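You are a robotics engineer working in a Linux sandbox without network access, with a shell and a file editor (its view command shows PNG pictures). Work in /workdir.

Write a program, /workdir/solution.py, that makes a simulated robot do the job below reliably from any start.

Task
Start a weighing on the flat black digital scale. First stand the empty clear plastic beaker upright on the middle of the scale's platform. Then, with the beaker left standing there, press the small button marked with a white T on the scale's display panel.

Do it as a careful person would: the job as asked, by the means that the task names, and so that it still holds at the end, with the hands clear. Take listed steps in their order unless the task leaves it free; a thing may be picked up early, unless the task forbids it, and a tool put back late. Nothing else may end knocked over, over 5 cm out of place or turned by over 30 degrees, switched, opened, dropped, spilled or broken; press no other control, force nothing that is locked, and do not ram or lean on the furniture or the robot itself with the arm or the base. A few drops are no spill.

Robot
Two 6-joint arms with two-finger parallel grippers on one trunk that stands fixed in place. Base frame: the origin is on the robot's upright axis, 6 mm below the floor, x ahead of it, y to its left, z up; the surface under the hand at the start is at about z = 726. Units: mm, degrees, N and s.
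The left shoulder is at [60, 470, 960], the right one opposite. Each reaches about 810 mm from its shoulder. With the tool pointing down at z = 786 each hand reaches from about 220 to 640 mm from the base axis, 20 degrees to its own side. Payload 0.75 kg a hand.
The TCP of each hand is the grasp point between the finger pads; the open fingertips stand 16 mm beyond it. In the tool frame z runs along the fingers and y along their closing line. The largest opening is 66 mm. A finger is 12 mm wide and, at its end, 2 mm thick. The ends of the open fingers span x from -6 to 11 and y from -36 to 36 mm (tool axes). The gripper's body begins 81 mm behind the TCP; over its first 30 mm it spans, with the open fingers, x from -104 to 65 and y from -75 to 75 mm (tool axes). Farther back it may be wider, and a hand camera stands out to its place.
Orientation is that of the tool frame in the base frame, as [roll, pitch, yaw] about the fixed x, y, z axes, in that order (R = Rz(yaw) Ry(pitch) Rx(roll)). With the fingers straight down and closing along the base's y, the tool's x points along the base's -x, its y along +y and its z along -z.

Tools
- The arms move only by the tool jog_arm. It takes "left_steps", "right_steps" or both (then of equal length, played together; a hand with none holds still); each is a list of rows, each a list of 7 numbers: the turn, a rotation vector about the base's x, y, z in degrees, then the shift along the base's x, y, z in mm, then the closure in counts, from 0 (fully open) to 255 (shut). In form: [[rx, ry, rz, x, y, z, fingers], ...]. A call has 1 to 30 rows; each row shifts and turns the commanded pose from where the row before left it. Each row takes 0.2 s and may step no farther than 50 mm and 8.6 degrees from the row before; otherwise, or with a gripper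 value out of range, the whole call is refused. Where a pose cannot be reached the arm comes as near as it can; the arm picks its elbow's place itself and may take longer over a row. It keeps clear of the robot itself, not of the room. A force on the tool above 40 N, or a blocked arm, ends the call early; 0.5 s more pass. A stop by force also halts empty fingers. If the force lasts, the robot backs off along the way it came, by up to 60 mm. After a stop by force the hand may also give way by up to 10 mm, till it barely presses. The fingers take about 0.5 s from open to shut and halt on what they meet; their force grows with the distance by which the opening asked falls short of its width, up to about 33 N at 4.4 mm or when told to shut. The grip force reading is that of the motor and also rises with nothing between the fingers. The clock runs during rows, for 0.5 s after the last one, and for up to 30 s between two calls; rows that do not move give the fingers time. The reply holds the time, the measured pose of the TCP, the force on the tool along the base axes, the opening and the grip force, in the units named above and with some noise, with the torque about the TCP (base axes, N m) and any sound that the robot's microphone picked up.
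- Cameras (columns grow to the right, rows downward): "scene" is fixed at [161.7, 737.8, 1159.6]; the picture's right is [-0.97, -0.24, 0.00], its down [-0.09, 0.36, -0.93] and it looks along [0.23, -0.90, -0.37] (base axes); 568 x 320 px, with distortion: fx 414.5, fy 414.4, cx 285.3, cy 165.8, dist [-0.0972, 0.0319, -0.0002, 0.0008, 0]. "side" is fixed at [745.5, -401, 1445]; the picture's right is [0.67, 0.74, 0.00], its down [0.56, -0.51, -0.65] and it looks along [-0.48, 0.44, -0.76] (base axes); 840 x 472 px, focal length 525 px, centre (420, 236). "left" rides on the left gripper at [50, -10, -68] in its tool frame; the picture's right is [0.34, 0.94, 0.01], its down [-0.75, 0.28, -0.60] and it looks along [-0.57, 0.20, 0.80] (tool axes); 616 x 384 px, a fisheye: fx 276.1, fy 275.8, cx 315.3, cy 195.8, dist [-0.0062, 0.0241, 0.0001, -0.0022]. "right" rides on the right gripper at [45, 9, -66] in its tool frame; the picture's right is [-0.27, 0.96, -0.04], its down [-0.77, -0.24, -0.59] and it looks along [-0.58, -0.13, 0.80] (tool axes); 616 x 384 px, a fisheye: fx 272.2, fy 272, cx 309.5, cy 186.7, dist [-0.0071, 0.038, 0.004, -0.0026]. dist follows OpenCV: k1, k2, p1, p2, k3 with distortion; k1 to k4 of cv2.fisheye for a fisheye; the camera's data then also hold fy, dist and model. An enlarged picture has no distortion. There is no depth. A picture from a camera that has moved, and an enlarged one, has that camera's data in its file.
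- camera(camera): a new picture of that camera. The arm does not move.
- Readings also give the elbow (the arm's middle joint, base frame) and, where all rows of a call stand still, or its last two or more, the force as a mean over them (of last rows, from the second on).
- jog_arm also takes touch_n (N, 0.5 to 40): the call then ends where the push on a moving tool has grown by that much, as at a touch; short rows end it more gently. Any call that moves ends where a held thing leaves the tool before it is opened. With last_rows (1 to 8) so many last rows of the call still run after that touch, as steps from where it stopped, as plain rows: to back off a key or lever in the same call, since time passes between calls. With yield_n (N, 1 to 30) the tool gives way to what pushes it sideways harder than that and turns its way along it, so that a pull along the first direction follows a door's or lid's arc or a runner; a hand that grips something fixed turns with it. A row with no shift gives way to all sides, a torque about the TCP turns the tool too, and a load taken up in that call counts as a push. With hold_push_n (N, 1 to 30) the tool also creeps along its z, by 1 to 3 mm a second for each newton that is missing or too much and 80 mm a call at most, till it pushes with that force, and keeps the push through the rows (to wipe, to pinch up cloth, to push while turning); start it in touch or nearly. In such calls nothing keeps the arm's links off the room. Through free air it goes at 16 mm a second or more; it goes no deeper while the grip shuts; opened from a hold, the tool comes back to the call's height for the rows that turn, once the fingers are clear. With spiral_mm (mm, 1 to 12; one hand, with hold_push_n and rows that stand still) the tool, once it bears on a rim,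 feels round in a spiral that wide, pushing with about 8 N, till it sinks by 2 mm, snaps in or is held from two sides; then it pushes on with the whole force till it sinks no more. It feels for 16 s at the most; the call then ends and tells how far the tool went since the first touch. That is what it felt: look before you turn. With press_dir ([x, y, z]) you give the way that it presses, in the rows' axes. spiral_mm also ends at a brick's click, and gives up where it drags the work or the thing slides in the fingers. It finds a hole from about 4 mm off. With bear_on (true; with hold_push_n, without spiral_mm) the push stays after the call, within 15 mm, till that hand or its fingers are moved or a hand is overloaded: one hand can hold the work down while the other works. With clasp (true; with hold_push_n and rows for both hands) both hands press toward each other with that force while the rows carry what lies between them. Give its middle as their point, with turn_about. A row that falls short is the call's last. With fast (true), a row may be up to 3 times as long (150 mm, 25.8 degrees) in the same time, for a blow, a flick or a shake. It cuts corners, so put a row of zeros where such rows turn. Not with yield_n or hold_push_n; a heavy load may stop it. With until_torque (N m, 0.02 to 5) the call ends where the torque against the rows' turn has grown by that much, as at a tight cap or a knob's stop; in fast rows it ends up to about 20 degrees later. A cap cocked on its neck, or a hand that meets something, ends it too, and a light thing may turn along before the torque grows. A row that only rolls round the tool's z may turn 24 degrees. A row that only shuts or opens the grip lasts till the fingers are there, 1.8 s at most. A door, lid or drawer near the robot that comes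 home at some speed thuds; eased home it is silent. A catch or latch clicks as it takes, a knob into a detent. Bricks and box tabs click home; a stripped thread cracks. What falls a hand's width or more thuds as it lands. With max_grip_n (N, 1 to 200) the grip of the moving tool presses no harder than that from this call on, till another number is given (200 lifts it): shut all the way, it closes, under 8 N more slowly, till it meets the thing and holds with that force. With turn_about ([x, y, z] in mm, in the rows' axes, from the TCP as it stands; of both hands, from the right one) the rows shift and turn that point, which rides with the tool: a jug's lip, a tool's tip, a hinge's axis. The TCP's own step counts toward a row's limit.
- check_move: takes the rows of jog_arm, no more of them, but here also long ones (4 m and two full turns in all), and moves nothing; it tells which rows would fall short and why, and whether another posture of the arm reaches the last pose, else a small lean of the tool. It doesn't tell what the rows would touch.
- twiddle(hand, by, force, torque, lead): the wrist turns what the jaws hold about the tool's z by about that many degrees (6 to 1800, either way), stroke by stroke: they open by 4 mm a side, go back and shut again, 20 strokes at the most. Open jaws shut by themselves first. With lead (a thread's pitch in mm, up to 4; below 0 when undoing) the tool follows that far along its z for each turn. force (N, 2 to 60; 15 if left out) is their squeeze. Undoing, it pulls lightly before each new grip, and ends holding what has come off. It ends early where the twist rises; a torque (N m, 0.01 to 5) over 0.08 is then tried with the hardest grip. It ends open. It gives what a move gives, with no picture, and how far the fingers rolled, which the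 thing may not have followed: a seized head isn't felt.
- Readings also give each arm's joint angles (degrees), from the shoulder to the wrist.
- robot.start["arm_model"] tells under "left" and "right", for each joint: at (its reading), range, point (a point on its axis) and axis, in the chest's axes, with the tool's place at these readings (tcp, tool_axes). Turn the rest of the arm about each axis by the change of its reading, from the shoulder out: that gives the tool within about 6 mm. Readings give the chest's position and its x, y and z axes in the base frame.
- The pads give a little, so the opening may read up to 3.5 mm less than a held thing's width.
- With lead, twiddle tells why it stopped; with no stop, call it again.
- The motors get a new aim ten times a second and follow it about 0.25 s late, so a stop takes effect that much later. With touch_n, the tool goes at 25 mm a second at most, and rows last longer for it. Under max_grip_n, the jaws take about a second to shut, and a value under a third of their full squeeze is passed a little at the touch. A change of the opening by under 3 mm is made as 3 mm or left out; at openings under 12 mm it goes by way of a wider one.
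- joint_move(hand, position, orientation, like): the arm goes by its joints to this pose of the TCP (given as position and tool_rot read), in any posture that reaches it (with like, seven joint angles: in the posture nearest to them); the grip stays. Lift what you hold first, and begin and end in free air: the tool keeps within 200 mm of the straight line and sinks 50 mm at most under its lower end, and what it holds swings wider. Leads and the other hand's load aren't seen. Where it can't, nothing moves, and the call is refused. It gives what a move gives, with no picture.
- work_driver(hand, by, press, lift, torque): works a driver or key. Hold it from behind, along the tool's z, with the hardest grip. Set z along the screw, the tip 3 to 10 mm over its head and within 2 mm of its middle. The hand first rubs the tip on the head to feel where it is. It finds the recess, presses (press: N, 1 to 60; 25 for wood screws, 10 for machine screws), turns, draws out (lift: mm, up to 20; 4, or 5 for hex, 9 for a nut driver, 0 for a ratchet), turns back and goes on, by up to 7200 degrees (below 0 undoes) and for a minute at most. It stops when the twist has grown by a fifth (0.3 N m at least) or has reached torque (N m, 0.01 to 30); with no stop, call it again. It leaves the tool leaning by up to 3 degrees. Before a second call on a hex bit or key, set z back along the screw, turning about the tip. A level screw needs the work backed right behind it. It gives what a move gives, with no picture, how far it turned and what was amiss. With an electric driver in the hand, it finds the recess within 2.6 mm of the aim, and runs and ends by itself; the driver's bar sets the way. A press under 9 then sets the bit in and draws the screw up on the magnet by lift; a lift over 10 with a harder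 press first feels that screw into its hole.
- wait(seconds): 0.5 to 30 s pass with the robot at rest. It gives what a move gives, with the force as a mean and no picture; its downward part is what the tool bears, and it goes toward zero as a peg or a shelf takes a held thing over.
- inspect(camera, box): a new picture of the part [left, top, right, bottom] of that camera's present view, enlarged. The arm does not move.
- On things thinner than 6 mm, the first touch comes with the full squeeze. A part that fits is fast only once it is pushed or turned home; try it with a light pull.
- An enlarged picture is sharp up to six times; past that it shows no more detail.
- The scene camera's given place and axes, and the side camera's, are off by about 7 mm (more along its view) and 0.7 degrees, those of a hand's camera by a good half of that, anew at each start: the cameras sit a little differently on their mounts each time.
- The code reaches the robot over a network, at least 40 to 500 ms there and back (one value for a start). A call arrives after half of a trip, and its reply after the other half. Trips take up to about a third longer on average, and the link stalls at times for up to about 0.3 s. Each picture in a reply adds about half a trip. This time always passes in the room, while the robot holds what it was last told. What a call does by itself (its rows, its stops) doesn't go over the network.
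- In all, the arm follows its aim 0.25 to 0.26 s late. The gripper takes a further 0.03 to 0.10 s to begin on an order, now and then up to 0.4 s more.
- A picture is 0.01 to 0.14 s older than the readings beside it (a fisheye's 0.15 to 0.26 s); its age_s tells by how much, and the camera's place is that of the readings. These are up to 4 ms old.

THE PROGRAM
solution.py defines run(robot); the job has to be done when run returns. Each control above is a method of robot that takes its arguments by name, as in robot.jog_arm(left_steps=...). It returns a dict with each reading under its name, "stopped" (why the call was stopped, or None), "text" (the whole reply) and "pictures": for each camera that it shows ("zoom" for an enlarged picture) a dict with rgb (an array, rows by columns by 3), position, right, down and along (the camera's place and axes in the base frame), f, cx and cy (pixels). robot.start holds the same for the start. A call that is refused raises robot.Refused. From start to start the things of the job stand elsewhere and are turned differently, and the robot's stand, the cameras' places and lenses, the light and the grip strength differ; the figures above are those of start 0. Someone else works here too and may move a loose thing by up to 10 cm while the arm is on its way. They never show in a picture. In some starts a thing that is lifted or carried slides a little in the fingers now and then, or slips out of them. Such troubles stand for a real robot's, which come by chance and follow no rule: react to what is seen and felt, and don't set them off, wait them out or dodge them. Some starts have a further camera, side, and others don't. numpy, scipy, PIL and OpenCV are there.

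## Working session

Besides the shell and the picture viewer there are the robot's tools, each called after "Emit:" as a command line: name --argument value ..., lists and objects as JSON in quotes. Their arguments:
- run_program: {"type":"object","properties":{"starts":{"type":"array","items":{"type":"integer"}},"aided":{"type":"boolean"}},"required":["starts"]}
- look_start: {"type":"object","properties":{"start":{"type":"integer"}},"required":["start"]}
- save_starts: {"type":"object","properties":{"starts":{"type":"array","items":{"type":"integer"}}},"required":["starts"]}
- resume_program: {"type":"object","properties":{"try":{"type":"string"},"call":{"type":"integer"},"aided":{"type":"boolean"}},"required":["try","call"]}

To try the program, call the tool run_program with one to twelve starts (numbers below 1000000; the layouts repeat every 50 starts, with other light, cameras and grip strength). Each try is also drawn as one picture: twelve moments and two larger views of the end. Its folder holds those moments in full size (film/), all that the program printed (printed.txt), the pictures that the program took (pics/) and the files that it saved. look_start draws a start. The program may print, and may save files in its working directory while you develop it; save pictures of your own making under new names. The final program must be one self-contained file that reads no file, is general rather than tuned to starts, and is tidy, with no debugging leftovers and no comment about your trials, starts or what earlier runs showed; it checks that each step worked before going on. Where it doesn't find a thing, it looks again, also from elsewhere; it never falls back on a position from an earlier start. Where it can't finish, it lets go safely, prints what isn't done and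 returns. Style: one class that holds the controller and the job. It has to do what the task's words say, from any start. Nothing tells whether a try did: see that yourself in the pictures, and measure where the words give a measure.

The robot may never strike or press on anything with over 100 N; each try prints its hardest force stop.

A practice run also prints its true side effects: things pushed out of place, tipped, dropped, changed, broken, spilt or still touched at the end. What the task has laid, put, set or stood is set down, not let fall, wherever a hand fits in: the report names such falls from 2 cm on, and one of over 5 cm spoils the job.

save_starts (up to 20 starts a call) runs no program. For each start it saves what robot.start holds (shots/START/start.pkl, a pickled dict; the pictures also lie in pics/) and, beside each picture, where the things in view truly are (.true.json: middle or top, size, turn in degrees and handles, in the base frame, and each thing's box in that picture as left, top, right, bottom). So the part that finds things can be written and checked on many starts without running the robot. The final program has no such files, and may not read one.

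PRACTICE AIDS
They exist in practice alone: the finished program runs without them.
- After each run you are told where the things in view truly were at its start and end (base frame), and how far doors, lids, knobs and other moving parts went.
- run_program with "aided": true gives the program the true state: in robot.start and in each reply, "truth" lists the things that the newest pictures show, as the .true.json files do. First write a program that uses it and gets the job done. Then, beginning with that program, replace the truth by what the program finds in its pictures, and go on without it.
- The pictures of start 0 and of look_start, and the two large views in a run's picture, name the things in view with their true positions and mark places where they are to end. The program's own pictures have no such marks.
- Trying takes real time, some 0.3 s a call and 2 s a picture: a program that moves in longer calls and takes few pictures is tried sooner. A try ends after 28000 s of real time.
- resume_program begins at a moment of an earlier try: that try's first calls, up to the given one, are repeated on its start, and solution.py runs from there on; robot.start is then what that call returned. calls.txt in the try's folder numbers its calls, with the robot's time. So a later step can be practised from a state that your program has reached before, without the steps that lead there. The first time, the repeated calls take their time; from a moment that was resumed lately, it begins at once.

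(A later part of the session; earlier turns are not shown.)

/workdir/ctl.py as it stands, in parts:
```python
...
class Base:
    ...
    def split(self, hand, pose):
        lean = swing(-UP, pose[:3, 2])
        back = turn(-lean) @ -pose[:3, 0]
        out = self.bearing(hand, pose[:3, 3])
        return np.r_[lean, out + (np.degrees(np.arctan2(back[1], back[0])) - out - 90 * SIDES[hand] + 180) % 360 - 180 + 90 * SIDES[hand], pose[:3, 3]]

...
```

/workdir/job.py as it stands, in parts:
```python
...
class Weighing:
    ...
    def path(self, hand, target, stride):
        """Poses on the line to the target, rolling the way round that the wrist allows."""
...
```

Emit:
run_program --starts '[161,170,172,174,179,181,183,184,186,187,200,202]'

```text
start 161: the program ran to its end; ended at 89 s after 53 calls; force stops 0; side effects: none; picture: runs/021_start161/film.png
truly, at the start (base frame, mm): plastic beaker middle [460.0, 78.0, 762.0], turned -146.0 degrees; kitchen scale pan top [524.0, -85.0, 734.0], turned -89.0 degrees; kitchen scale tare button middle [422.0, -143.0, 735.0], slid to -0.0 (shut 0.0, open 2.0); kitchen scale middle [506.0, -86.0, 725.0], turned -89.0 degrees; plaster pack middle [587.0, 349.0, 721.0], turned -91.0 degrees; tablet strip middle [597.0, 348.0, 729.0], turned -91.0 degrees; tube cap middle [684.0, 325.0, 727.0], turned 13.0 degrees; ointment tube middle [675.0, 363.0, 722.0], turned 13.0 degrees; antiseptic bottle middle [602.0, 489.0, 731.0], turned 7.0 degrees; crepe bandage middle [725.0, 379.0, 737.0]
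truly, at the end (base frame, mm): plastic beaker middle [526.0, -86.0, 780.0], turned -158.0 degrees; kitchen scale pan top [524.0, -85.0, 734.0], turned -89.0 degrees; kitchen scale tare button middle [422.0, -143.0, 735.0], slid to -0.0 (shut 0.0, open 2.0); tablet strip middle [597.0, 348.0, 729.0], turned -91.0 degrees; plaster pack middle [587.0, 349.0, 721.0], turned -91.0 degrees; sponge middle [578.0, -483.0, 730.0]; antiseptic bottle middle [602.0, 489.0, 731.0], turned 7.0 degrees; bottle cap middle [596.0, 531.0, 731.0], turned 7.0 degrees; short tablet strip middle [615.0, 548.0, 735.0], turned 96.0 degrees; tablet strip middle [556.0, 600.0, 718.0], turned 11.0 degrees; cut tablet strip middle [630.0, 522.0, 721.0], turned -83.0 degrees; ointment tube middle [675.0, 363.0, 722.0], turned 13.0 degrees; tube cap middle [684.0, 325.0, 727.0], turned 13.0 degrees; first-aid box middle [683.0, 498.0, 753.0], turned -83.0 degrees; kitchen scale middle [506.0, -86.0, 725.0], turned -89.0 degrees; crepe bandage middle [725.0, 379.0, 737.0]
truly, parts that move: kitchen scale tare button slides from 0 (shut) to 2 (open) mm: -0 at the start, -0 to 2 on the way, -0 at the end; thermometer button slides from 0 (shut) to 1 (open) mm: -0 at the start, -0 to -0 on the way, -0 at the end
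Done: the beaker stands on the scale and the scale is tared.

start 170: the program ran to its end; ended at 88 s after 56 calls; force stops 0; side effects: none; picture: runs/021_start170/film.png
truly, at the start (base frame, mm): plastic beaker middle [448.0, 70.0, 757.0], turned 91.0 degrees; kitchen scale pan top [494.0, -104.0, 729.0], turned -79.0 degrees; kitchen scale tare button middle [403.0, -179.0, 730.0], slid to -0.0 (shut 0.0, open 2.0); kitchen scale middle [476.0, -108.0, 720.0], turned -79.0 degrees; plaster pack middle [621.0, 305.0, 717.0], turned -110.0 degrees; tablet strip middle [631.0, 300.0, 725.0], turned -110.0 degrees; sponge middle [418.0, -547.0, 725.0]; tube cap middle [726.0, 247.0, 722.0], turned 1.0 degrees; ointment tube middle [725.0, 287.0, 717.0], turned 1.0 degrees
truly, at the end (base frame, mm): plastic beaker middle [498.0, -107.0, 775.0], turned 74.0 degrees; kitchen scale pan top [494.0, -104.0, 729.0], turned -79.0 degrees; kitchen scale tare button middle [403.0, -179.0, 730.0], slid to -0.0 (shut 0.0, open 2.0); sponge middle [418.0, -547.0, 725.0]; plaster pack middle [621.0, 305.0, 717.0], turned -110.0 degrees; tablet strip middle [631.0, 300.0, 725.0], turned -110.0 degrees; kitchen scale middle [476.0, -108.0, 720.0], turned -79.0 degrees; digital thermometer middle [461.0, -649.0, 716.0], turned -95.0 degrees; bottle cap middle [681.0, 467.0, 727.0], turned -4.0 degrees; thermometer button middle [513.0, -654.0, 721.0], slid to -0.0 (shut 0.0, open 1.0); tablet strip middle [656.0, 543.0, 714.0], turned -1.0 degrees; short tablet strip middle [703.0, 480.0, 730.0], turned 85.0 degrees; first-aid box lid middle [668.0, -528.0, 716.0], turned -97.0 degrees
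truly, parts that move: kitchen scale tare button slides from 0 (shut) to 2 (open) mm: -0 at the start, -0 to 2 on the way, -0 at the end; thermometer button slides from 0 (shut) to 1 (open) mm: -0 at the start, -0 to -0 on the way, -0 at the end
Done: the beaker stands on the scale and the scale is tared.

start 172: the program ran to its end; ended at 107 s after 65 calls; force stops 0; side effects: none; picture: runs/021_start172/film.png
truly, at the start (base frame, mm): plastic beaker middle [415.0, 88.0, 759.0], turned -132.0 degrees; kitchen scale pan top [447.0, -65.0, 730.0], turned -76.0 degrees; kitchen scale tare button middle [360.0, -144.0, 732.0], slid to -0.0 (shut 0.0, open 2.0); sponge middle [440.0, -512.0, 727.0]; kitchen scale middle [430.0, -70.0, 721.0], turned -76.0 degrees; first-aid box lid middle [664.0, -473.0, 717.0], turned -53.0 degrees; thermometer button middle [523.0, -615.0, 722.0], slid to -0.0 (shut 0.0, open 1.0); digital thermometer middle [470.0, -615.0, 717.0], turned -90.0 degrees; tablet strip middle [531.0, 310.0, 726.0], turned -105.0 degrees; plaster pack middle [521.0, 313.0, 718.0], turned -105.0 degrees
truly, at the end (base frame, mm): plastic beaker middle [449.0, -67.0, 777.0], turned -151.0 degrees; kitchen scale pan top [447.0, -65.0, 730.0], turned -76.0 degrees; kitchen scale tare button middle [360.0, -144.0, 732.0], slid to -0.0 (shut 0.0, open 2.0); sponge middle [440.0, -512.0, 727.0]; tablet strip middle [531.0, 310.0, 726.0], turned -105.0 degrees; plaster pack middle [521.0, 313.0, 718.0], turned -105.0 degrees; digital thermometer middle [470.0, -615.0, 717.0], turned -90.0 degrees; ointment tube middle [651.0, 341.0, 718.0], turned 6.0 degrees; tube cap middle [656.0, 301.0, 723.0], turned 6.0 degrees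; thermometer button middle [523.0, -615.0, 722.0], slid to -0.0 (shut 0.0, open 1.0); first-aid box middle [675.0, 474.0, 749.0], turned -89.0 degrees; first-aid box lid middle [664.0, -473.0, 717.0], turned -53.0 degrees; crepe bandage middle [703.0, 350.0, 734.0]; kitchen scale middle [430.0, -70.0, 721.0], turned -76.0 degrees
truly, parts that move: kitchen scale tare button slides from 0 (shut) to 2 (open) mm: -0 at the start, -0 to 2 on the way, -0 at the end; thermometer button slides from 0 (shut) to 1 (open) mm: -0 at the start, -0 to -0 on the way, -0 at the end
Setback: the beaker has been moved
Done: the beaker stands on the scale and the scale is tared.

start 174: the program ran to its end; ended at 142 s after 79 calls; force stops 0; side effects: none; picture: runs/021_start174/film.png
truly, at the start (base frame, mm): plastic beaker middle [479.0, 134.0, 759.0], turned -43.0 degrees; kitchen scale pan top [511.0, -125.0, 731.0], turned -110.0 degrees; kitchen scale tare button middle [394.0, -141.0, 732.0], slid to -0.0 (shut 0.0, open 2.0); kitchen scale middle [494.0, -119.0, 722.0], turned -110.0 degrees; sponge middle [470.0, -548.0, 727.0]; first-aid box lid middle [699.0, -523.0, 717.0], turned -101.0 degrees; plaster pack middle [611.0, 274.0, 718.0], turned -90.0 degrees; digital thermometer middle [500.0, -651.0, 718.0], turned -93.0 degrees; tablet strip middle [622.0, 274.0, 726.0], turned -89.0 degrees
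truly, at the end (base frame, mm): plastic beaker middle [513.0, -124.0, 777.0], turned -90.0 degrees; kitchen scale pan top [511.0, -125.0, 731.0], turned -110.0 degrees; kitchen scale tare button middle [394.0, -141.0, 732.0], slid to -0.0 (shut 0.0, open 2.0); sponge middle [470.0, -548.0, 727.0]; tablet strip middle [622.0, 274.0, 726.0], turned -89.0 degrees; plaster pack middle [611.0, 274.0, 718.0], turned -90.0 degrees; kitchen scale middle [494.0, -119.0, 722.0], turned -110.0 degrees; bottle cap middle [683.0, 472.0, 728.0], turned -3.0 degrees; digital thermometer middle [500.0, -651.0, 718.0], turned -93.0 degrees; tablet strip middle [655.0, 547.0, 715.0], turned 1.0 degrees; short tablet strip middle [704.0, 485.0, 732.0], turned 87.0 degrees; thermometer button middle [553.0, -654.0, 723.0], slid to -0.0 (shut 0.0, open 1.0); first-aid box lid middle [699.0, -523.0, 717.0], turned -101.0 degrees
truly, parts that move: kitchen scale tare button slides from 0 (shut) to 2 (open) mm: -0 at the start, -0 to 2 on the way, -0 at the end; thermometer button slides from 0 (shut) to 1 (open) mm: -0 at the start, -0 to -0 on the way, -0 at the end
Done: the beaker stands on the scale and the scale is tared.

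start 179: the program ran to its end; ended at 155 s after 96 calls; force stops 0; side effects: none; picture: runs/021_start179/film.png
truly, at the start (base frame, mm): plastic beaker middle [443.0, 195.0, 768.0], turned -111.0 degrees; kitchen scale pan top [485.0, -110.0, 740.0], turned -91.0 degrees; kitchen scale tare button middle [380.0, -163.0, 741.0], slid to -0.0 (shut 0.0, open 2.0); kitchen scale middle [467.0, -110.0, 731.0], turned -91.0 degrees; sponge middle [478.0, -443.0, 737.0]; tablet strip middle [587.0, 278.0, 736.0], turned -120.0 degrees; plaster pack middle [579.0, 284.0, 728.0], turned -120.0 degrees; tube cap middle [706.0, 250.0, 733.0], turned 3.0 degrees; ointment tube middle [704.0, 290.0, 728.0], turned 3.0 degrees
truly, at the end (base frame, mm): plastic beaker middle [486.0, -113.0, 786.0], turned -141.0 degrees; kitchen scale pan top [485.0, -110.0, 740.0], turned -91.0 degrees; kitchen scale tare button middle [380.0, -163.0, 741.0], slid to -0.0 (shut 0.0, open 2.0); sponge middle [478.0, -443.0, 737.0]; plaster pack middle [579.0, 284.0, 728.0], turned -120.0 degrees; tablet strip middle [587.0, 278.0, 736.0], turned -120.0 degrees; kitchen scale middle [467.0, -110.0, 731.0], turned -91.0 degrees; tablet strip middle [624.0, 543.0, 725.0], turned 1.0 degrees; digital thermometer middle [479.0, -656.0, 727.0], turned -93.0 degrees; thermometer button middle [532.0, -659.0, 732.0], slid to -0.0 (shut 0.0, open 1.0); ointment tube middle [704.0, 290.0, 728.0], turned 3.0 degrees; first-aid box middle [733.0, 422.0, 759.0], turned -92.0 degrees; tube cap middle [706.0, 250.0, 733.0], turned 3.0 degrees; first-aid box lid middle [702.0, -525.0, 727.0], turned -39.0 degrees
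truly, parts that move: kitchen scale tare button slides from 0 (shut) to 2 (open) mm: -0 at the start, -0 to 2 on the way, -0 at the end; thermometer button slides from 0 (shut) to 1 (open) mm: -0 at the start, -0 to -0 on the way, -0 at the end
Setback: the beaker was not where it had been seen
Done: the beaker stands on the scale and the scale is tared.

start 181: the program ran to its end; ended at 159 s after 89 calls; force stops 0; side effects: none; picture: runs/021_start181/film.png
truly, at the start (base frame, mm): plastic beaker middle [500.0, 242.0, 775.0], turned -10.0 degrees; kitchen scale pan top [547.0, -47.0, 747.0], turned -86.0 degrees; kitchen scale tare button middle [447.0, -108.0, 748.0], slid to -0.0 (shut 0.0, open 2.0); plaster pack middle [624.0, 357.0, 734.0], turned -32.0 degrees; tablet strip middle [630.0, 366.0, 743.0], turned -32.0 degrees; kitchen scale middle [529.0, -48.0, 738.0], turned -86.0 degrees; tube cap middle [737.0, 343.0, 740.0], turned 8.0 degrees; ointment tube middle [731.0, 382.0, 735.0], turned 8.0 degrees; antiseptic bottle middle [669.0, 514.0, 744.0], turned 2.0 degrees; crepe bandage middle [783.0, 393.0, 751.0]; bottle cap middle [668.0, 557.0, 744.0], turned 2.0 degrees
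truly, at the end (base frame, mm): plastic beaker middle [549.0, -47.0, 793.0], turned -66.0 degrees; kitchen scale pan top [547.0, -47.0, 747.0], turned -86.0 degrees; kitchen scale tare button middle [447.0, -108.0, 748.0], slid to -0.0 (shut 0.0, open 2.0); sponge middle [591.0, -469.0, 743.0]; tablet strip middle [630.0, 366.0, 743.0], turned -32.0 degrees; plaster pack middle [624.0, 357.0, 734.0], turned -32.0 degrees; digital thermometer middle [575.0, -578.0, 734.0], turned -88.0 degrees; antiseptic bottle middle [669.0, 514.0, 744.0], turned 2.0 degrees; thermometer button middle [628.0, -576.0, 739.0], slid to -0.0 (shut 0.0, open 1.0); bottle cap middle [668.0, 557.0, 744.0], turned 2.0 degrees; ointment tube middle [731.0, 382.0, 735.0], turned 8.0 degrees; short tablet strip middle [688.0, 571.0, 748.0], turned 91.0 degrees; tube cap middle [737.0, 343.0, 740.0], turned 8.0 degrees; tablet strip middle [634.0, 629.0, 732.0], turned 6.0 degrees; cut tablet strip middle [701.0, 544.0, 735.0], turned -88.0 degrees
truly, parts that move: kitchen scale tare button slides from 0 (shut) to 2 (open) mm: -0 at the start, -0 to 2 on the way, -0 at the end; thermometer button slides from 0 (shut) to 1 (open) mm: -0 at the start, -0 to -0 on the way, -0 at the end
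Setback: the beaker was not where it had been seen
Done: the beaker stands on the scale and the scale is tared.

start 183: the program ran to its end; ended at 120 s after 74 calls; force stops 0; side effects: none; picture: runs/021_start183/film.png
truly, at the start (base frame, mm): plastic beaker middle [447.0, 145.0, 763.0], turned -159.0 degrees; kitchen scale pan top [498.0, -98.0, 735.0], turned -102.0 degrees; kitchen scale tare button middle [384.0, -129.0, 736.0], slid to -0.0 (shut 0.0, open 2.0); kitchen scale middle [480.0, -94.0, 726.0], turned -102.0 degrees; plaster pack middle [582.0, 276.0, 723.0], turned -65.0 degrees; tablet strip middle [592.0, 280.0, 731.0], turned -65.0 degrees
truly, at the end (base frame, mm): plastic beaker middle [498.0, -96.0, 781.0], turned 168.0 degrees; kitchen scale pan top [498.0, -98.0, 735.0], turned -102.0 degrees; kitchen scale tare button middle [384.0, -129.0, 736.0], slid to -0.0 (shut 0.0, open 2.0); sponge middle [536.0, -456.0, 731.0]; tablet strip middle [592.0, 280.0, 731.0], turned -65.0 degrees; antiseptic bottle middle [611.0, 450.0, 733.0], turned 4.0 degrees; plaster pack middle [582.0, 276.0, 723.0], turned -65.0 degrees; bottle cap middle [607.0, 493.0, 733.0], turned 4.0 degrees; short tablet strip middle [627.0, 509.0, 736.0], turned 94.0 degrees; tablet strip middle [571.0, 563.0, 720.0], turned 8.0 degrees; cut tablet strip middle [641.0, 481.0, 723.0], turned -86.0 degrees; kitchen scale middle [480.0, -94.0, 726.0], turned -102.0 degrees; first-aid box middle [693.0, 455.0, 754.0], turned -86.0 degrees; ointment tube middle [678.0, 321.0, 723.0], turned 10.0 degrees; tube cap middle [685.0, 282.0, 728.0], turned 10.0 degrees; tape spool middle [629.0, 590.0, 730.0], turned -86.0 degrees
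truly, parts that move: kitchen scale tare button slides from 0 (shut) to 2 (open) mm: -0 at the start, -0 to 2 on the way, -0 at the end; thermometer button slides from 0 (shut) to 1 (open) mm: -0 at the start, -0 to -0 on the way, -0 at the end
Done: the beaker stands on the scale and the scale is tared.

start 184: the program ran to its end; ended at 115 s after 76 calls; force stops 0; side effects: none; picture: runs/021_start184/film.png
truly, at the start (base frame, mm): plastic beaker middle [404.0, 55.0, 762.0], turned 172.0 degrees; kitchen scale pan top [469.0, -91.0, 734.0], turned -79.0 degrees; kitchen scale tare button middle [377.0, -165.0, 735.0], slid to -0.0 (shut 0.0, open 2.0); sponge middle [449.0, -452.0, 730.0]; kitchen scale middle [451.0, -95.0, 725.0], turned -79.0 degrees; digital thermometer middle [524.0, -620.0, 720.0], turned -86.0 degrees; first-aid box lid middle [711.0, -464.0, 720.0], turned -34.0 degrees; tablet strip middle [569.0, 325.0, 729.0], turned -130.0 degrees; plaster pack middle [561.0, 333.0, 721.0], turned -131.0 degrees
truly, at the end (base frame, mm): plastic beaker middle [469.0, -96.0, 780.0], turned -180.0 degrees; kitchen scale pan top [469.0, -91.0, 734.0], turned -79.0 degrees; kitchen scale tare button middle [377.0, -165.0, 735.0], slid to -0.0 (shut 0.0, open 2.0); sponge middle [449.0, -452.0, 730.0]; tablet strip middle [569.0, 325.0, 729.0], turned -130.0 degrees; plaster pack middle [561.0, 333.0, 721.0], turned -131.0 degrees; short tablet strip middle [595.0, 532.0, 734.0], turned 93.0 degrees; tablet strip middle [539.0, 587.0, 718.0], turned 8.0 degrees; ointment tube middle [645.0, 344.0, 721.0], turned 10.0 degrees; first-aid box middle [660.0, 479.0, 753.0], turned -86.0 degrees; tube cap middle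 [652.0, 305.0, 726.0], turned 10.0 degrees; kitchen scale middle [451.0, -95.0, 725.0], turned -79.0 degrees; crepe bandage middle [696.0, 357.0, 737.0]; digital thermometer middle [524.0, -620.0, 720.0], turned -86.0 degrees; thermometer button middle [576.0, -617.0, 726.0], slid to -0.0 (shut 0.0, open 1.0); first-aid box lid middle [711.0, -464.0, 720.0], turned -34.0 degrees
truly, parts that move: kitchen scale tare button slides from 0 (shut) to 2 (open) mm: -0 at the start, -0 to 2 on the way, -0 at the end; thermometer button slides from 0 (shut) to 1 (open) mm: -0 at the start, -0 to -0 on the way, -0 at the end
Setback: stopped in row 8 (right hand): the held thing left the tool; the commanded pose is now the measured one
Setback: the beaker is not between the fingers
Setback: the beaker is not between the fingers
Setback: the beaker has been moved
Done: the beaker stands on the scale and the scale is tared.

start 186: the program ran to its end; ended at 98 s after 47 calls; force stops 0; side effects: none; picture: runs/021_start186/film.png
truly, at the start (base frame, mm): plastic beaker middle [392.0, 146.0, 768.0], turned 128.0 degrees; kitchen scale pan top [461.0, -24.0, 740.0], turned -97.0 degrees; kitchen scale tare button middle [351.0, -66.0, 741.0], slid to -0.0 (shut 0.0, open 2.0); plaster pack middle [548.0, 365.0, 728.0], turned -74.0 degrees; tablet strip middle [558.0, 368.0, 736.0], turned -74.0 degrees; kitchen scale middle [443.0, -22.0, 731.0], turned -97.0 degrees; tube cap middle [631.0, 374.0, 733.0], turned 13.0 degrees; ointment tube middle [622.0, 412.0, 728.0], turned 13.0 degrees; crepe bandage middle [673.0, 428.0, 744.0]; first-aid box middle [630.0, 547.0, 759.0], turned -83.0 degrees
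truly, at the end (base frame, mm): plastic beaker middle [459.0, -17.0, 786.0], turned 120.0 degrees; kitchen scale pan top [461.0, -24.0, 740.0], turned -97.0 degrees; kitchen scale tare button middle [351.0, -66.0, 741.0], slid to -0.0 (shut 0.0, open 2.0); sponge middle [469.0, -431.0, 736.0]; tablet strip middle [558.0, 368.0, 736.0], turned -74.0 degrees; plaster pack middle [548.0, 365.0, 728.0], turned -74.0 degrees; ointment tube middle [622.0, 412.0, 728.0], turned 13.0 degrees; tube cap middle [631.0, 374.0, 733.0], turned 13.0 degrees; digital thermometer middle [553.0, -558.0, 727.0], turned -83.0 degrees; short tablet strip middle [562.0, 597.0, 741.0], turned 97.0 degrees; first-aid box middle [630.0, 547.0, 759.0], turned -83.0 degrees; crepe bandage middle [673.0, 428.0, 744.0]; thermometer button middle [606.0, -551.0, 732.0], slid to -0.0 (shut 0.0, open 1.0); tablet strip middle [503.0, 649.0, 725.0], turned 11.0 degrees; first-aid box lid middle [731.0, -410.0, 727.0], turned -70.0 degrees
truly, parts that move: kitchen scale tare button slides from 0 (shut) to 2 (open) mm: -0 at the start, -0 to 2 on the way, -0 at the end; thermometer button slides from 0 (shut) to 1 (open) mm: -0 at the start, -0 to -0 on the way, -0 at the end
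Done: the beaker stands on the scale and the scale is tared.

start 187: the program ran to its end; ended at 100 s after 58 calls; force stops 0; side effects: none; picture: runs/021_start187/film.png
truly, at the start (base frame, mm): plastic beaker middle [381.0, 52.0, 758.0], turned 90.0 degrees; kitchen scale pan top [467.0, -90.0, 730.0], turned -71.0 degrees; kitchen scale tare button middle [387.0, -177.0, 731.0], slid to -0.0 (shut 0.0, open 2.0); kitchen scale middle [450.0, -96.0, 721.0], turned -71.0 degrees; sponge middle [458.0, -440.0, 726.0]; tablet strip middle [560.0, 330.0, 725.0], turned -107.0 degrees; plaster pack middle [550.0, 334.0, 717.0], turned -108.0 degrees
truly, at the end (base frame, mm): plastic beaker middle [470.0, -87.0, 776.0], turned 77.0 degrees; kitchen scale pan top [467.0, -90.0, 730.0], turned -71.0 degrees; kitchen scale tare button middle [387.0, -177.0, 731.0], slid to -0.0 (shut 0.0, open 2.0); sponge middle [458.0, -440.0, 726.0]; tablet strip middle [560.0, 330.0, 725.0], turned -107.0 degrees; plaster pack middle [550.0, 334.0, 717.0], turned -108.0 degrees; tablet strip middle [559.0, 566.0, 714.0], turned 5.0 degrees; ointment tube middle [654.0, 319.0, 718.0], turned 7.0 degrees; first-aid box middle [675.0, 452.0, 749.0], turned -89.0 degrees; tube cap middle [658.0, 280.0, 723.0], turned 7.0 degrees; kitchen scale middle [450.0, -96.0, 721.0], turned -71.0 degrees; digital thermometer middle [487.0, -639.0, 717.0], turned -89.0 degrees; thermometer button middle [540.0, -638.0, 722.0], slid to -0.0 (shut 0.0, open 1.0); tape spool middle [618.0, 590.0, 725.0], turned -89.0 degrees; first-aid box lid middle [677.0, -494.0, 716.0], turned -74.0 degrees; crepe bandage middle [705.0, 329.0, 733.0]
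truly, parts that move: kitchen scale tare button slides from 0 (shut) to 2 (open) mm: -0 at the start, -0 to 2 on the way, -0 at the end; thermometer button slides from 0 (shut) to 1 (open) mm: -0 at the start, -0 to -0 on the way, -0 at the end
Done: the beaker stands on the scale and the scale is tared.

start 200: the program ran to its end; ended at 134 s after 90 calls; force stops 0; side effects: none; picture: runs/021_start200/film.png
truly, at the start (base frame, mm): plastic beaker middle [471.0, 189.0, 772.0], turned -151.0 degrees; kitchen scale pan top [502.0, -124.0, 744.0], turned -95.0 degrees; kitchen scale tare button middle [394.0, -170.0, 745.0], slid to -0.0 (shut 0.0, open 2.0); kitchen scale middle [484.0, -122.0, 735.0], turned -95.0 degrees; sponge middle [474.0, -496.0, 741.0]; plaster pack middle [643.0, 264.0, 732.0], turned -122.0 degrees; tablet strip middle [652.0, 257.0, 740.0], turned -122.0 degrees
truly, at the end (base frame, mm): plastic beaker middle [504.0, -123.0, 790.0], turned 150.0 degrees; kitchen scale pan top [502.0, -124.0, 744.0], turned -95.0 degrees; kitchen scale tare button middle [394.0, -170.0, 745.0], slid to -0.0 (shut 0.0, open 2.0); sponge middle [474.0, -496.0, 741.0]; kitchen scale middle [484.0, -122.0, 735.0], turned -95.0 degrees; plaster pack middle [643.0, 264.0, 732.0], turned -122.0 degrees; tablet strip middle [652.0, 257.0, 740.0], turned -122.0 degrees; digital thermometer middle [454.0, -675.0, 731.0], turned -97.0 degrees; thermometer button middle [506.0, -681.0, 736.0], slid to -0.0 (shut 0.0, open 1.0); first-aid box lid middle [671.0, -575.0, 731.0], turned -74.0 degrees
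truly, parts that move: kitchen scale tare button slides from 0 (shut) to 2 (open) mm: -0 at the start, -0 to 2 on the way, -0 at the end; thermometer button slides from 0 (shut) to 1 (open) mm: -0 at the start, -0 to -0 on the way, -0 at the end
Setback: the beaker has been moved
Done: the beaker stands on the scale and the scale is tared.

start 202: the program ran to its end; ended at 120 s after 83 calls; force stops 0; side effects: none; picture: runs/021_start202/film.png
truly, at the start (base frame, mm): plastic beaker middle [445.0, 125.0, 765.0], turned 158.0 degrees; kitchen scale pan top [490.0, -150.0, 737.0], turned -89.0 degrees; kitchen scale tare button middle [387.0, -207.0, 738.0], slid to -0.0 (shut 0.0, open 2.0); kitchen scale middle [472.0, -150.0, 728.0], turned -89.0 degrees; sponge middle [513.0, -584.0, 733.0]; plaster pack middle [643.0, 257.0, 725.0], turned -97.0 degrees; tablet strip middle [654.0, 255.0, 733.0], turned -97.0 degrees; tube cap middle [724.0, 223.0, 730.0], turned 3.0 degrees; first-aid box lid middle [702.0, -557.0, 724.0], turned -82.0 degrees; ointment tube middle [722.0, 262.0, 725.0], turned 3.0 degrees; digital thermometer middle [482.0, -680.0, 724.0], turned -93.0 degrees
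truly, at the end (base frame, mm): plastic beaker middle [496.0, -150.0, 783.0], turned 130.0 degrees; kitchen scale pan top [490.0, -150.0, 737.0], turned -89.0 degrees; kitchen scale tare button middle [387.0, -207.0, 738.0], slid to -0.0 (shut 0.0, open 2.0); sponge middle [513.0, -584.0, 733.0]; kitchen scale middle [472.0, -150.0, 728.0], turned -89.0 degrees; plaster pack middle [643.0, 257.0, 725.0], turned -97.0 degrees; tablet strip middle [654.0, 255.0, 733.0], turned -97.0 degrees; tablet strip middle [647.0, 516.0, 722.0], turned 1.0 degrees; digital thermometer middle [482.0, -680.0, 724.0], turned -93.0 degrees; thermometer button middle [535.0, -683.0, 729.0], slid to -0.0 (shut 0.0, open 1.0); first-aid box middle [753.0, 393.0, 756.0], turned -93.0 degrees; ointment tube middle [722.0, 262.0, 725.0], turned 3.0 degrees
truly, parts that move: kitchen scale tare button slides from 0 (shut) to 2 (open) mm: -0 at the start, -0 to 2 on the way, -0 at the end; thermometer button slides from 0 (shut) to 1 (open) mm: -0 at the start, -0 to -0 on the way, -0 at the end
Done: the beaker stands on the scale and the scale is tared.
```

View /workdir/runs/021_start184/film.png

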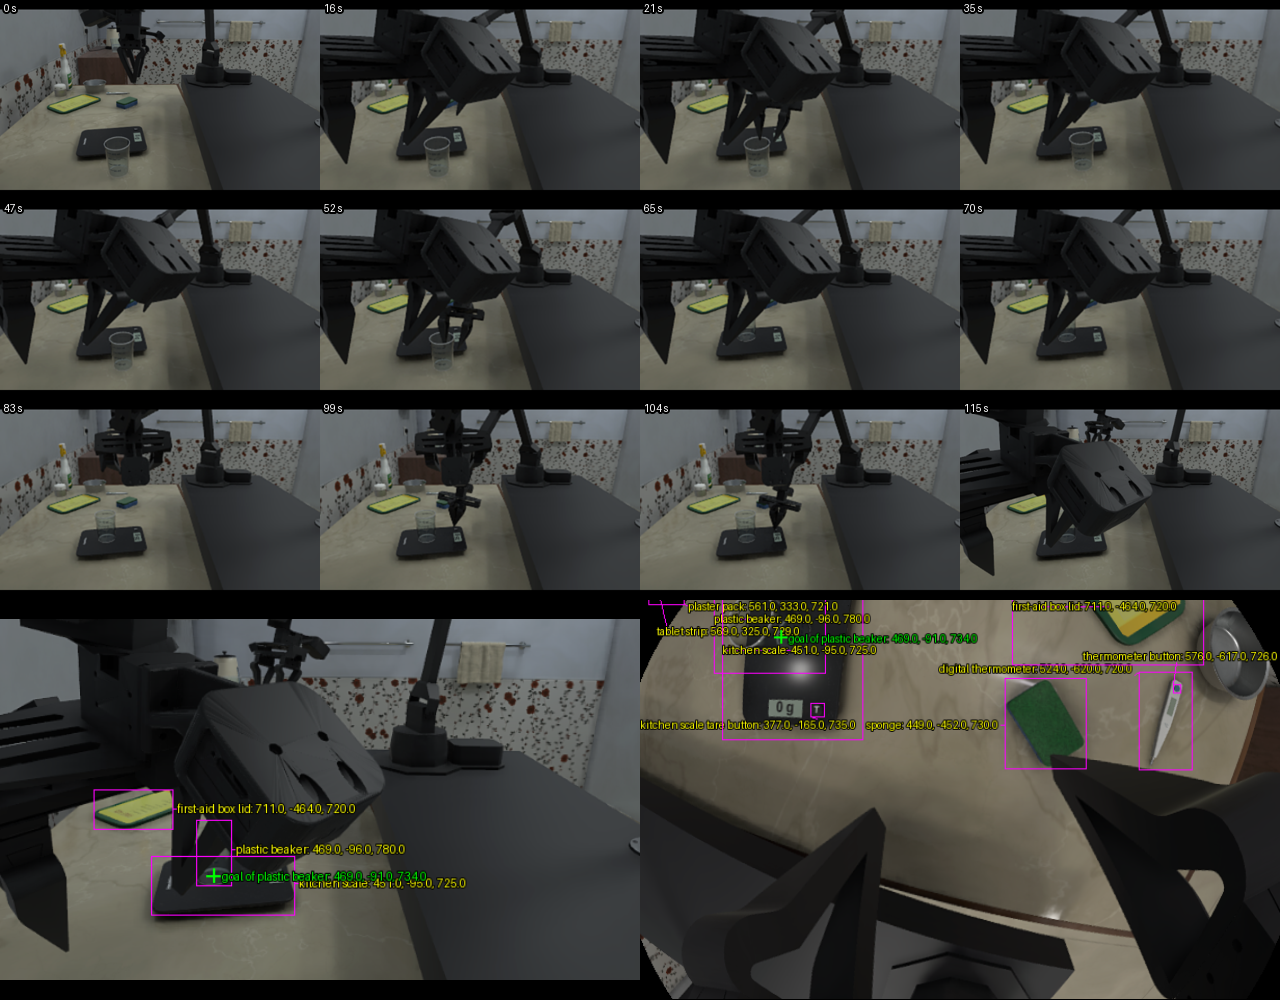

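```bash
cd /workdir && ls runs/021_start179 runs/021_start179/pics | tr '\n' ' ' | cut -c1-900; cat > ends.py <<'EOF'
import sys,glob,cv2,numpy as np
ims=[]
for d in sorted(glob.glob(f'runs/{sys.argv[1]}_*'),key=lambda s:int(s.split('start')[1])):
    f=sorted(glob.glob(d+'/pics/*.png'))[-1]; im=cv2.imread(f)[20:260,160:460].copy()
    im=cv2.resize(im,None,fx=1.3,fy=1.3,interpolation=cv2.INTER_CUBIC)
    cv2.putText(im,d.split('start')[1],(5,22),0,0.8,(0,0,255),2); ims.append(im)
while len(ims)%4: ims.append(ims[0]*0)
cv2.imwrite('/tmp/ends.png',np.vstack([np.hstack(ims[k:k+4]) for k in range(0,len(ims),4)]))
EOF
python3 ends.py 021
```

```text
runs/021_start179: calls.txt film film.png pics printed.txt solution.py  runs/021_start179/pics: 000_left.json 000_left.png 000_right.json 000_right.png 000_scene.json 000_scene.png 000_side.json 000_side.png 003_right.json 003_right.png 005_left.json 005_left.png 009_left.json 009_left.png 012_left.json 012_left.png 017_left.json 017_left.png 019_left.json 019_left.png 023_left.json 023_left.png 027_left.json 027_left.png 029_left.json 029_left.png 043_right.json 043_right.png 046_right.json 046_right.png 051_right.json 051_right.png 054_right.json 054_right.png 057_right.json 057_right.png 059_right.json 059_right.png 062_right.json 062_right.png 065_right.json 065_right.png 070_right.json 070_right.png 075_right.json 075_right.png 078_right.json 078_right.png 080_right.json 080_right.png 094_right.json 094_right.png 098_right.json 098_right.png 099_left.json 099_left.png 102_right.jso
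```

View /tmp/ends.png

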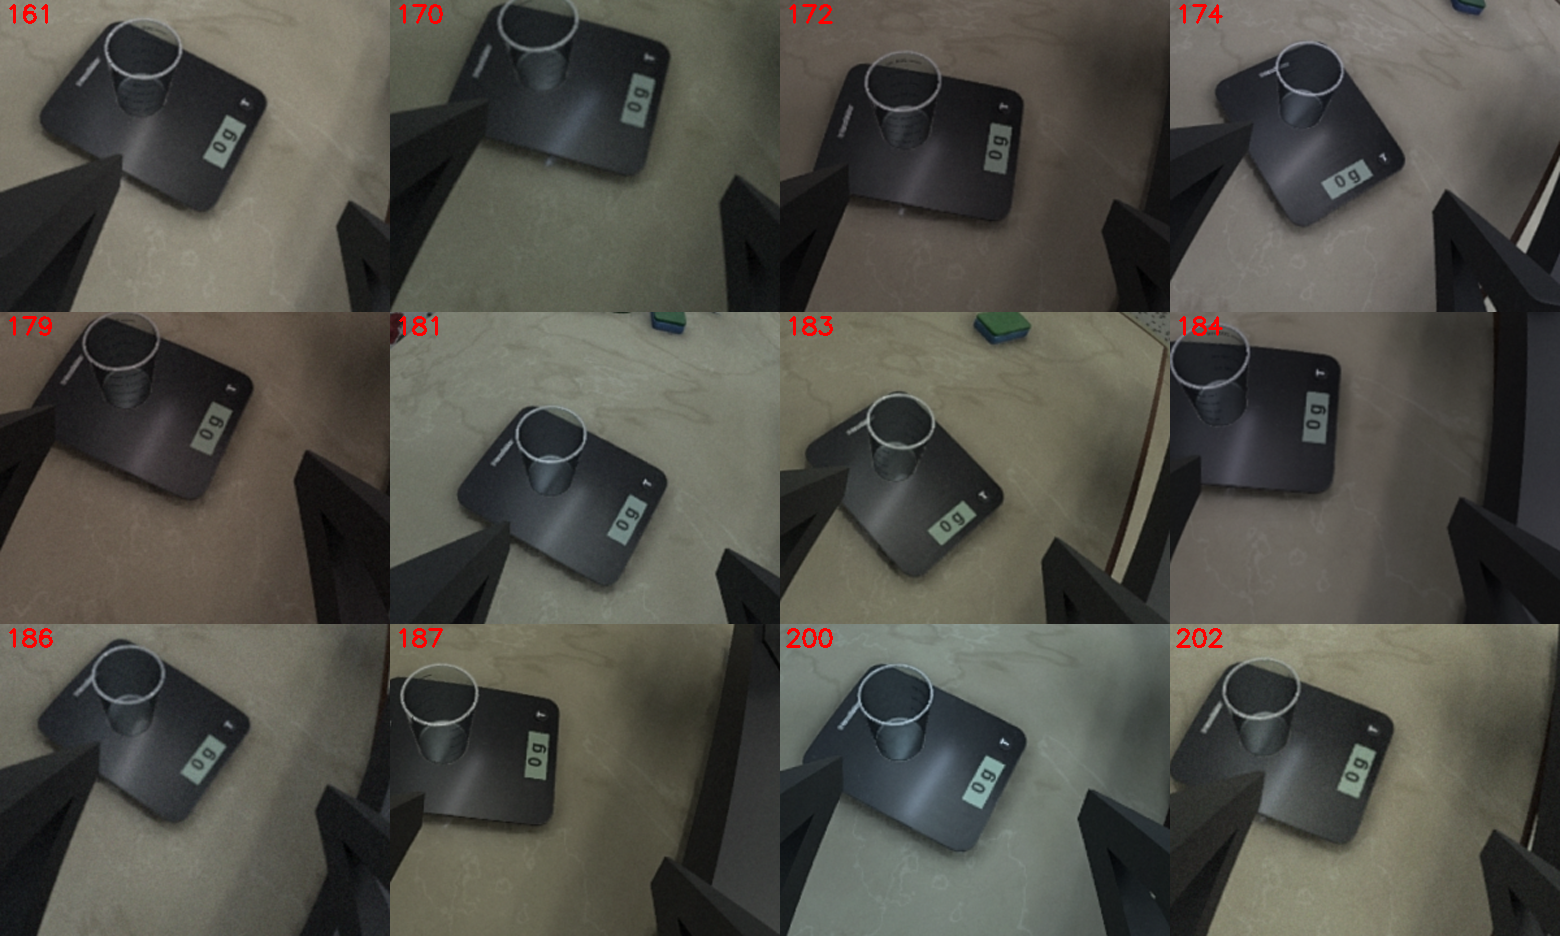

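```bash
cd /workdir && md5sum solution.py && cat vis.py job.py | md5sum && for s in 179 181; do echo $s; ls runs/021_start$s/pics/*.png | xargs -n1 basename | sed 's/.png//; s/_left/L/; s/_right/R/' | tr '\n' ' '; echo; done
python3 - <<'EOF'
import glob,cv2,numpy as np,os
ims=[]
for s in (179,181):
    fs=[f for f in sorted(glob.glob(f'/workdir/runs/021_start{s}/pics/*.png')) if '000_' not in f][:18]
    for f in fs:
        im=cv2.resize(cv2.imread(f)[0:340,90:530],(264,204),interpolation=cv2.INTER_AREA)
        cv2.putText(im,f'{s} '+os.path.basename(f)[:5],(3,14),0,0.45,(0,0,255),1); ims.append(im)
cv2.imwrite('/tmp/sb.png',np.vstack([np.hstack(ims[k:k+6]) for k in range(0,36,6)]))
EOF
```

```text
16e69cf05adf1cd66964691f59b56052  solution.py
16e69cf05adf1cd66964691f59b56052  -
179
000L 000R 000_scene 000_side 003R 005L 009L 012L 017L 019L 023L 027L 029L 043R 046R 051R 054R 057R 059R 062R 065R 070R 075R 078R 080R 094R 098R 099L 102R 103L 105R 106L 117L 
181
000L 000R 000_scene 000_side 003R 005L 008L 011L 015L 018L 021L 026L 028L 032L 036L 038L 041L 053R 056R 058R 061R 066R 068R 071R 084R 088R 089L 093R 094L 096R 097L 110L 
```

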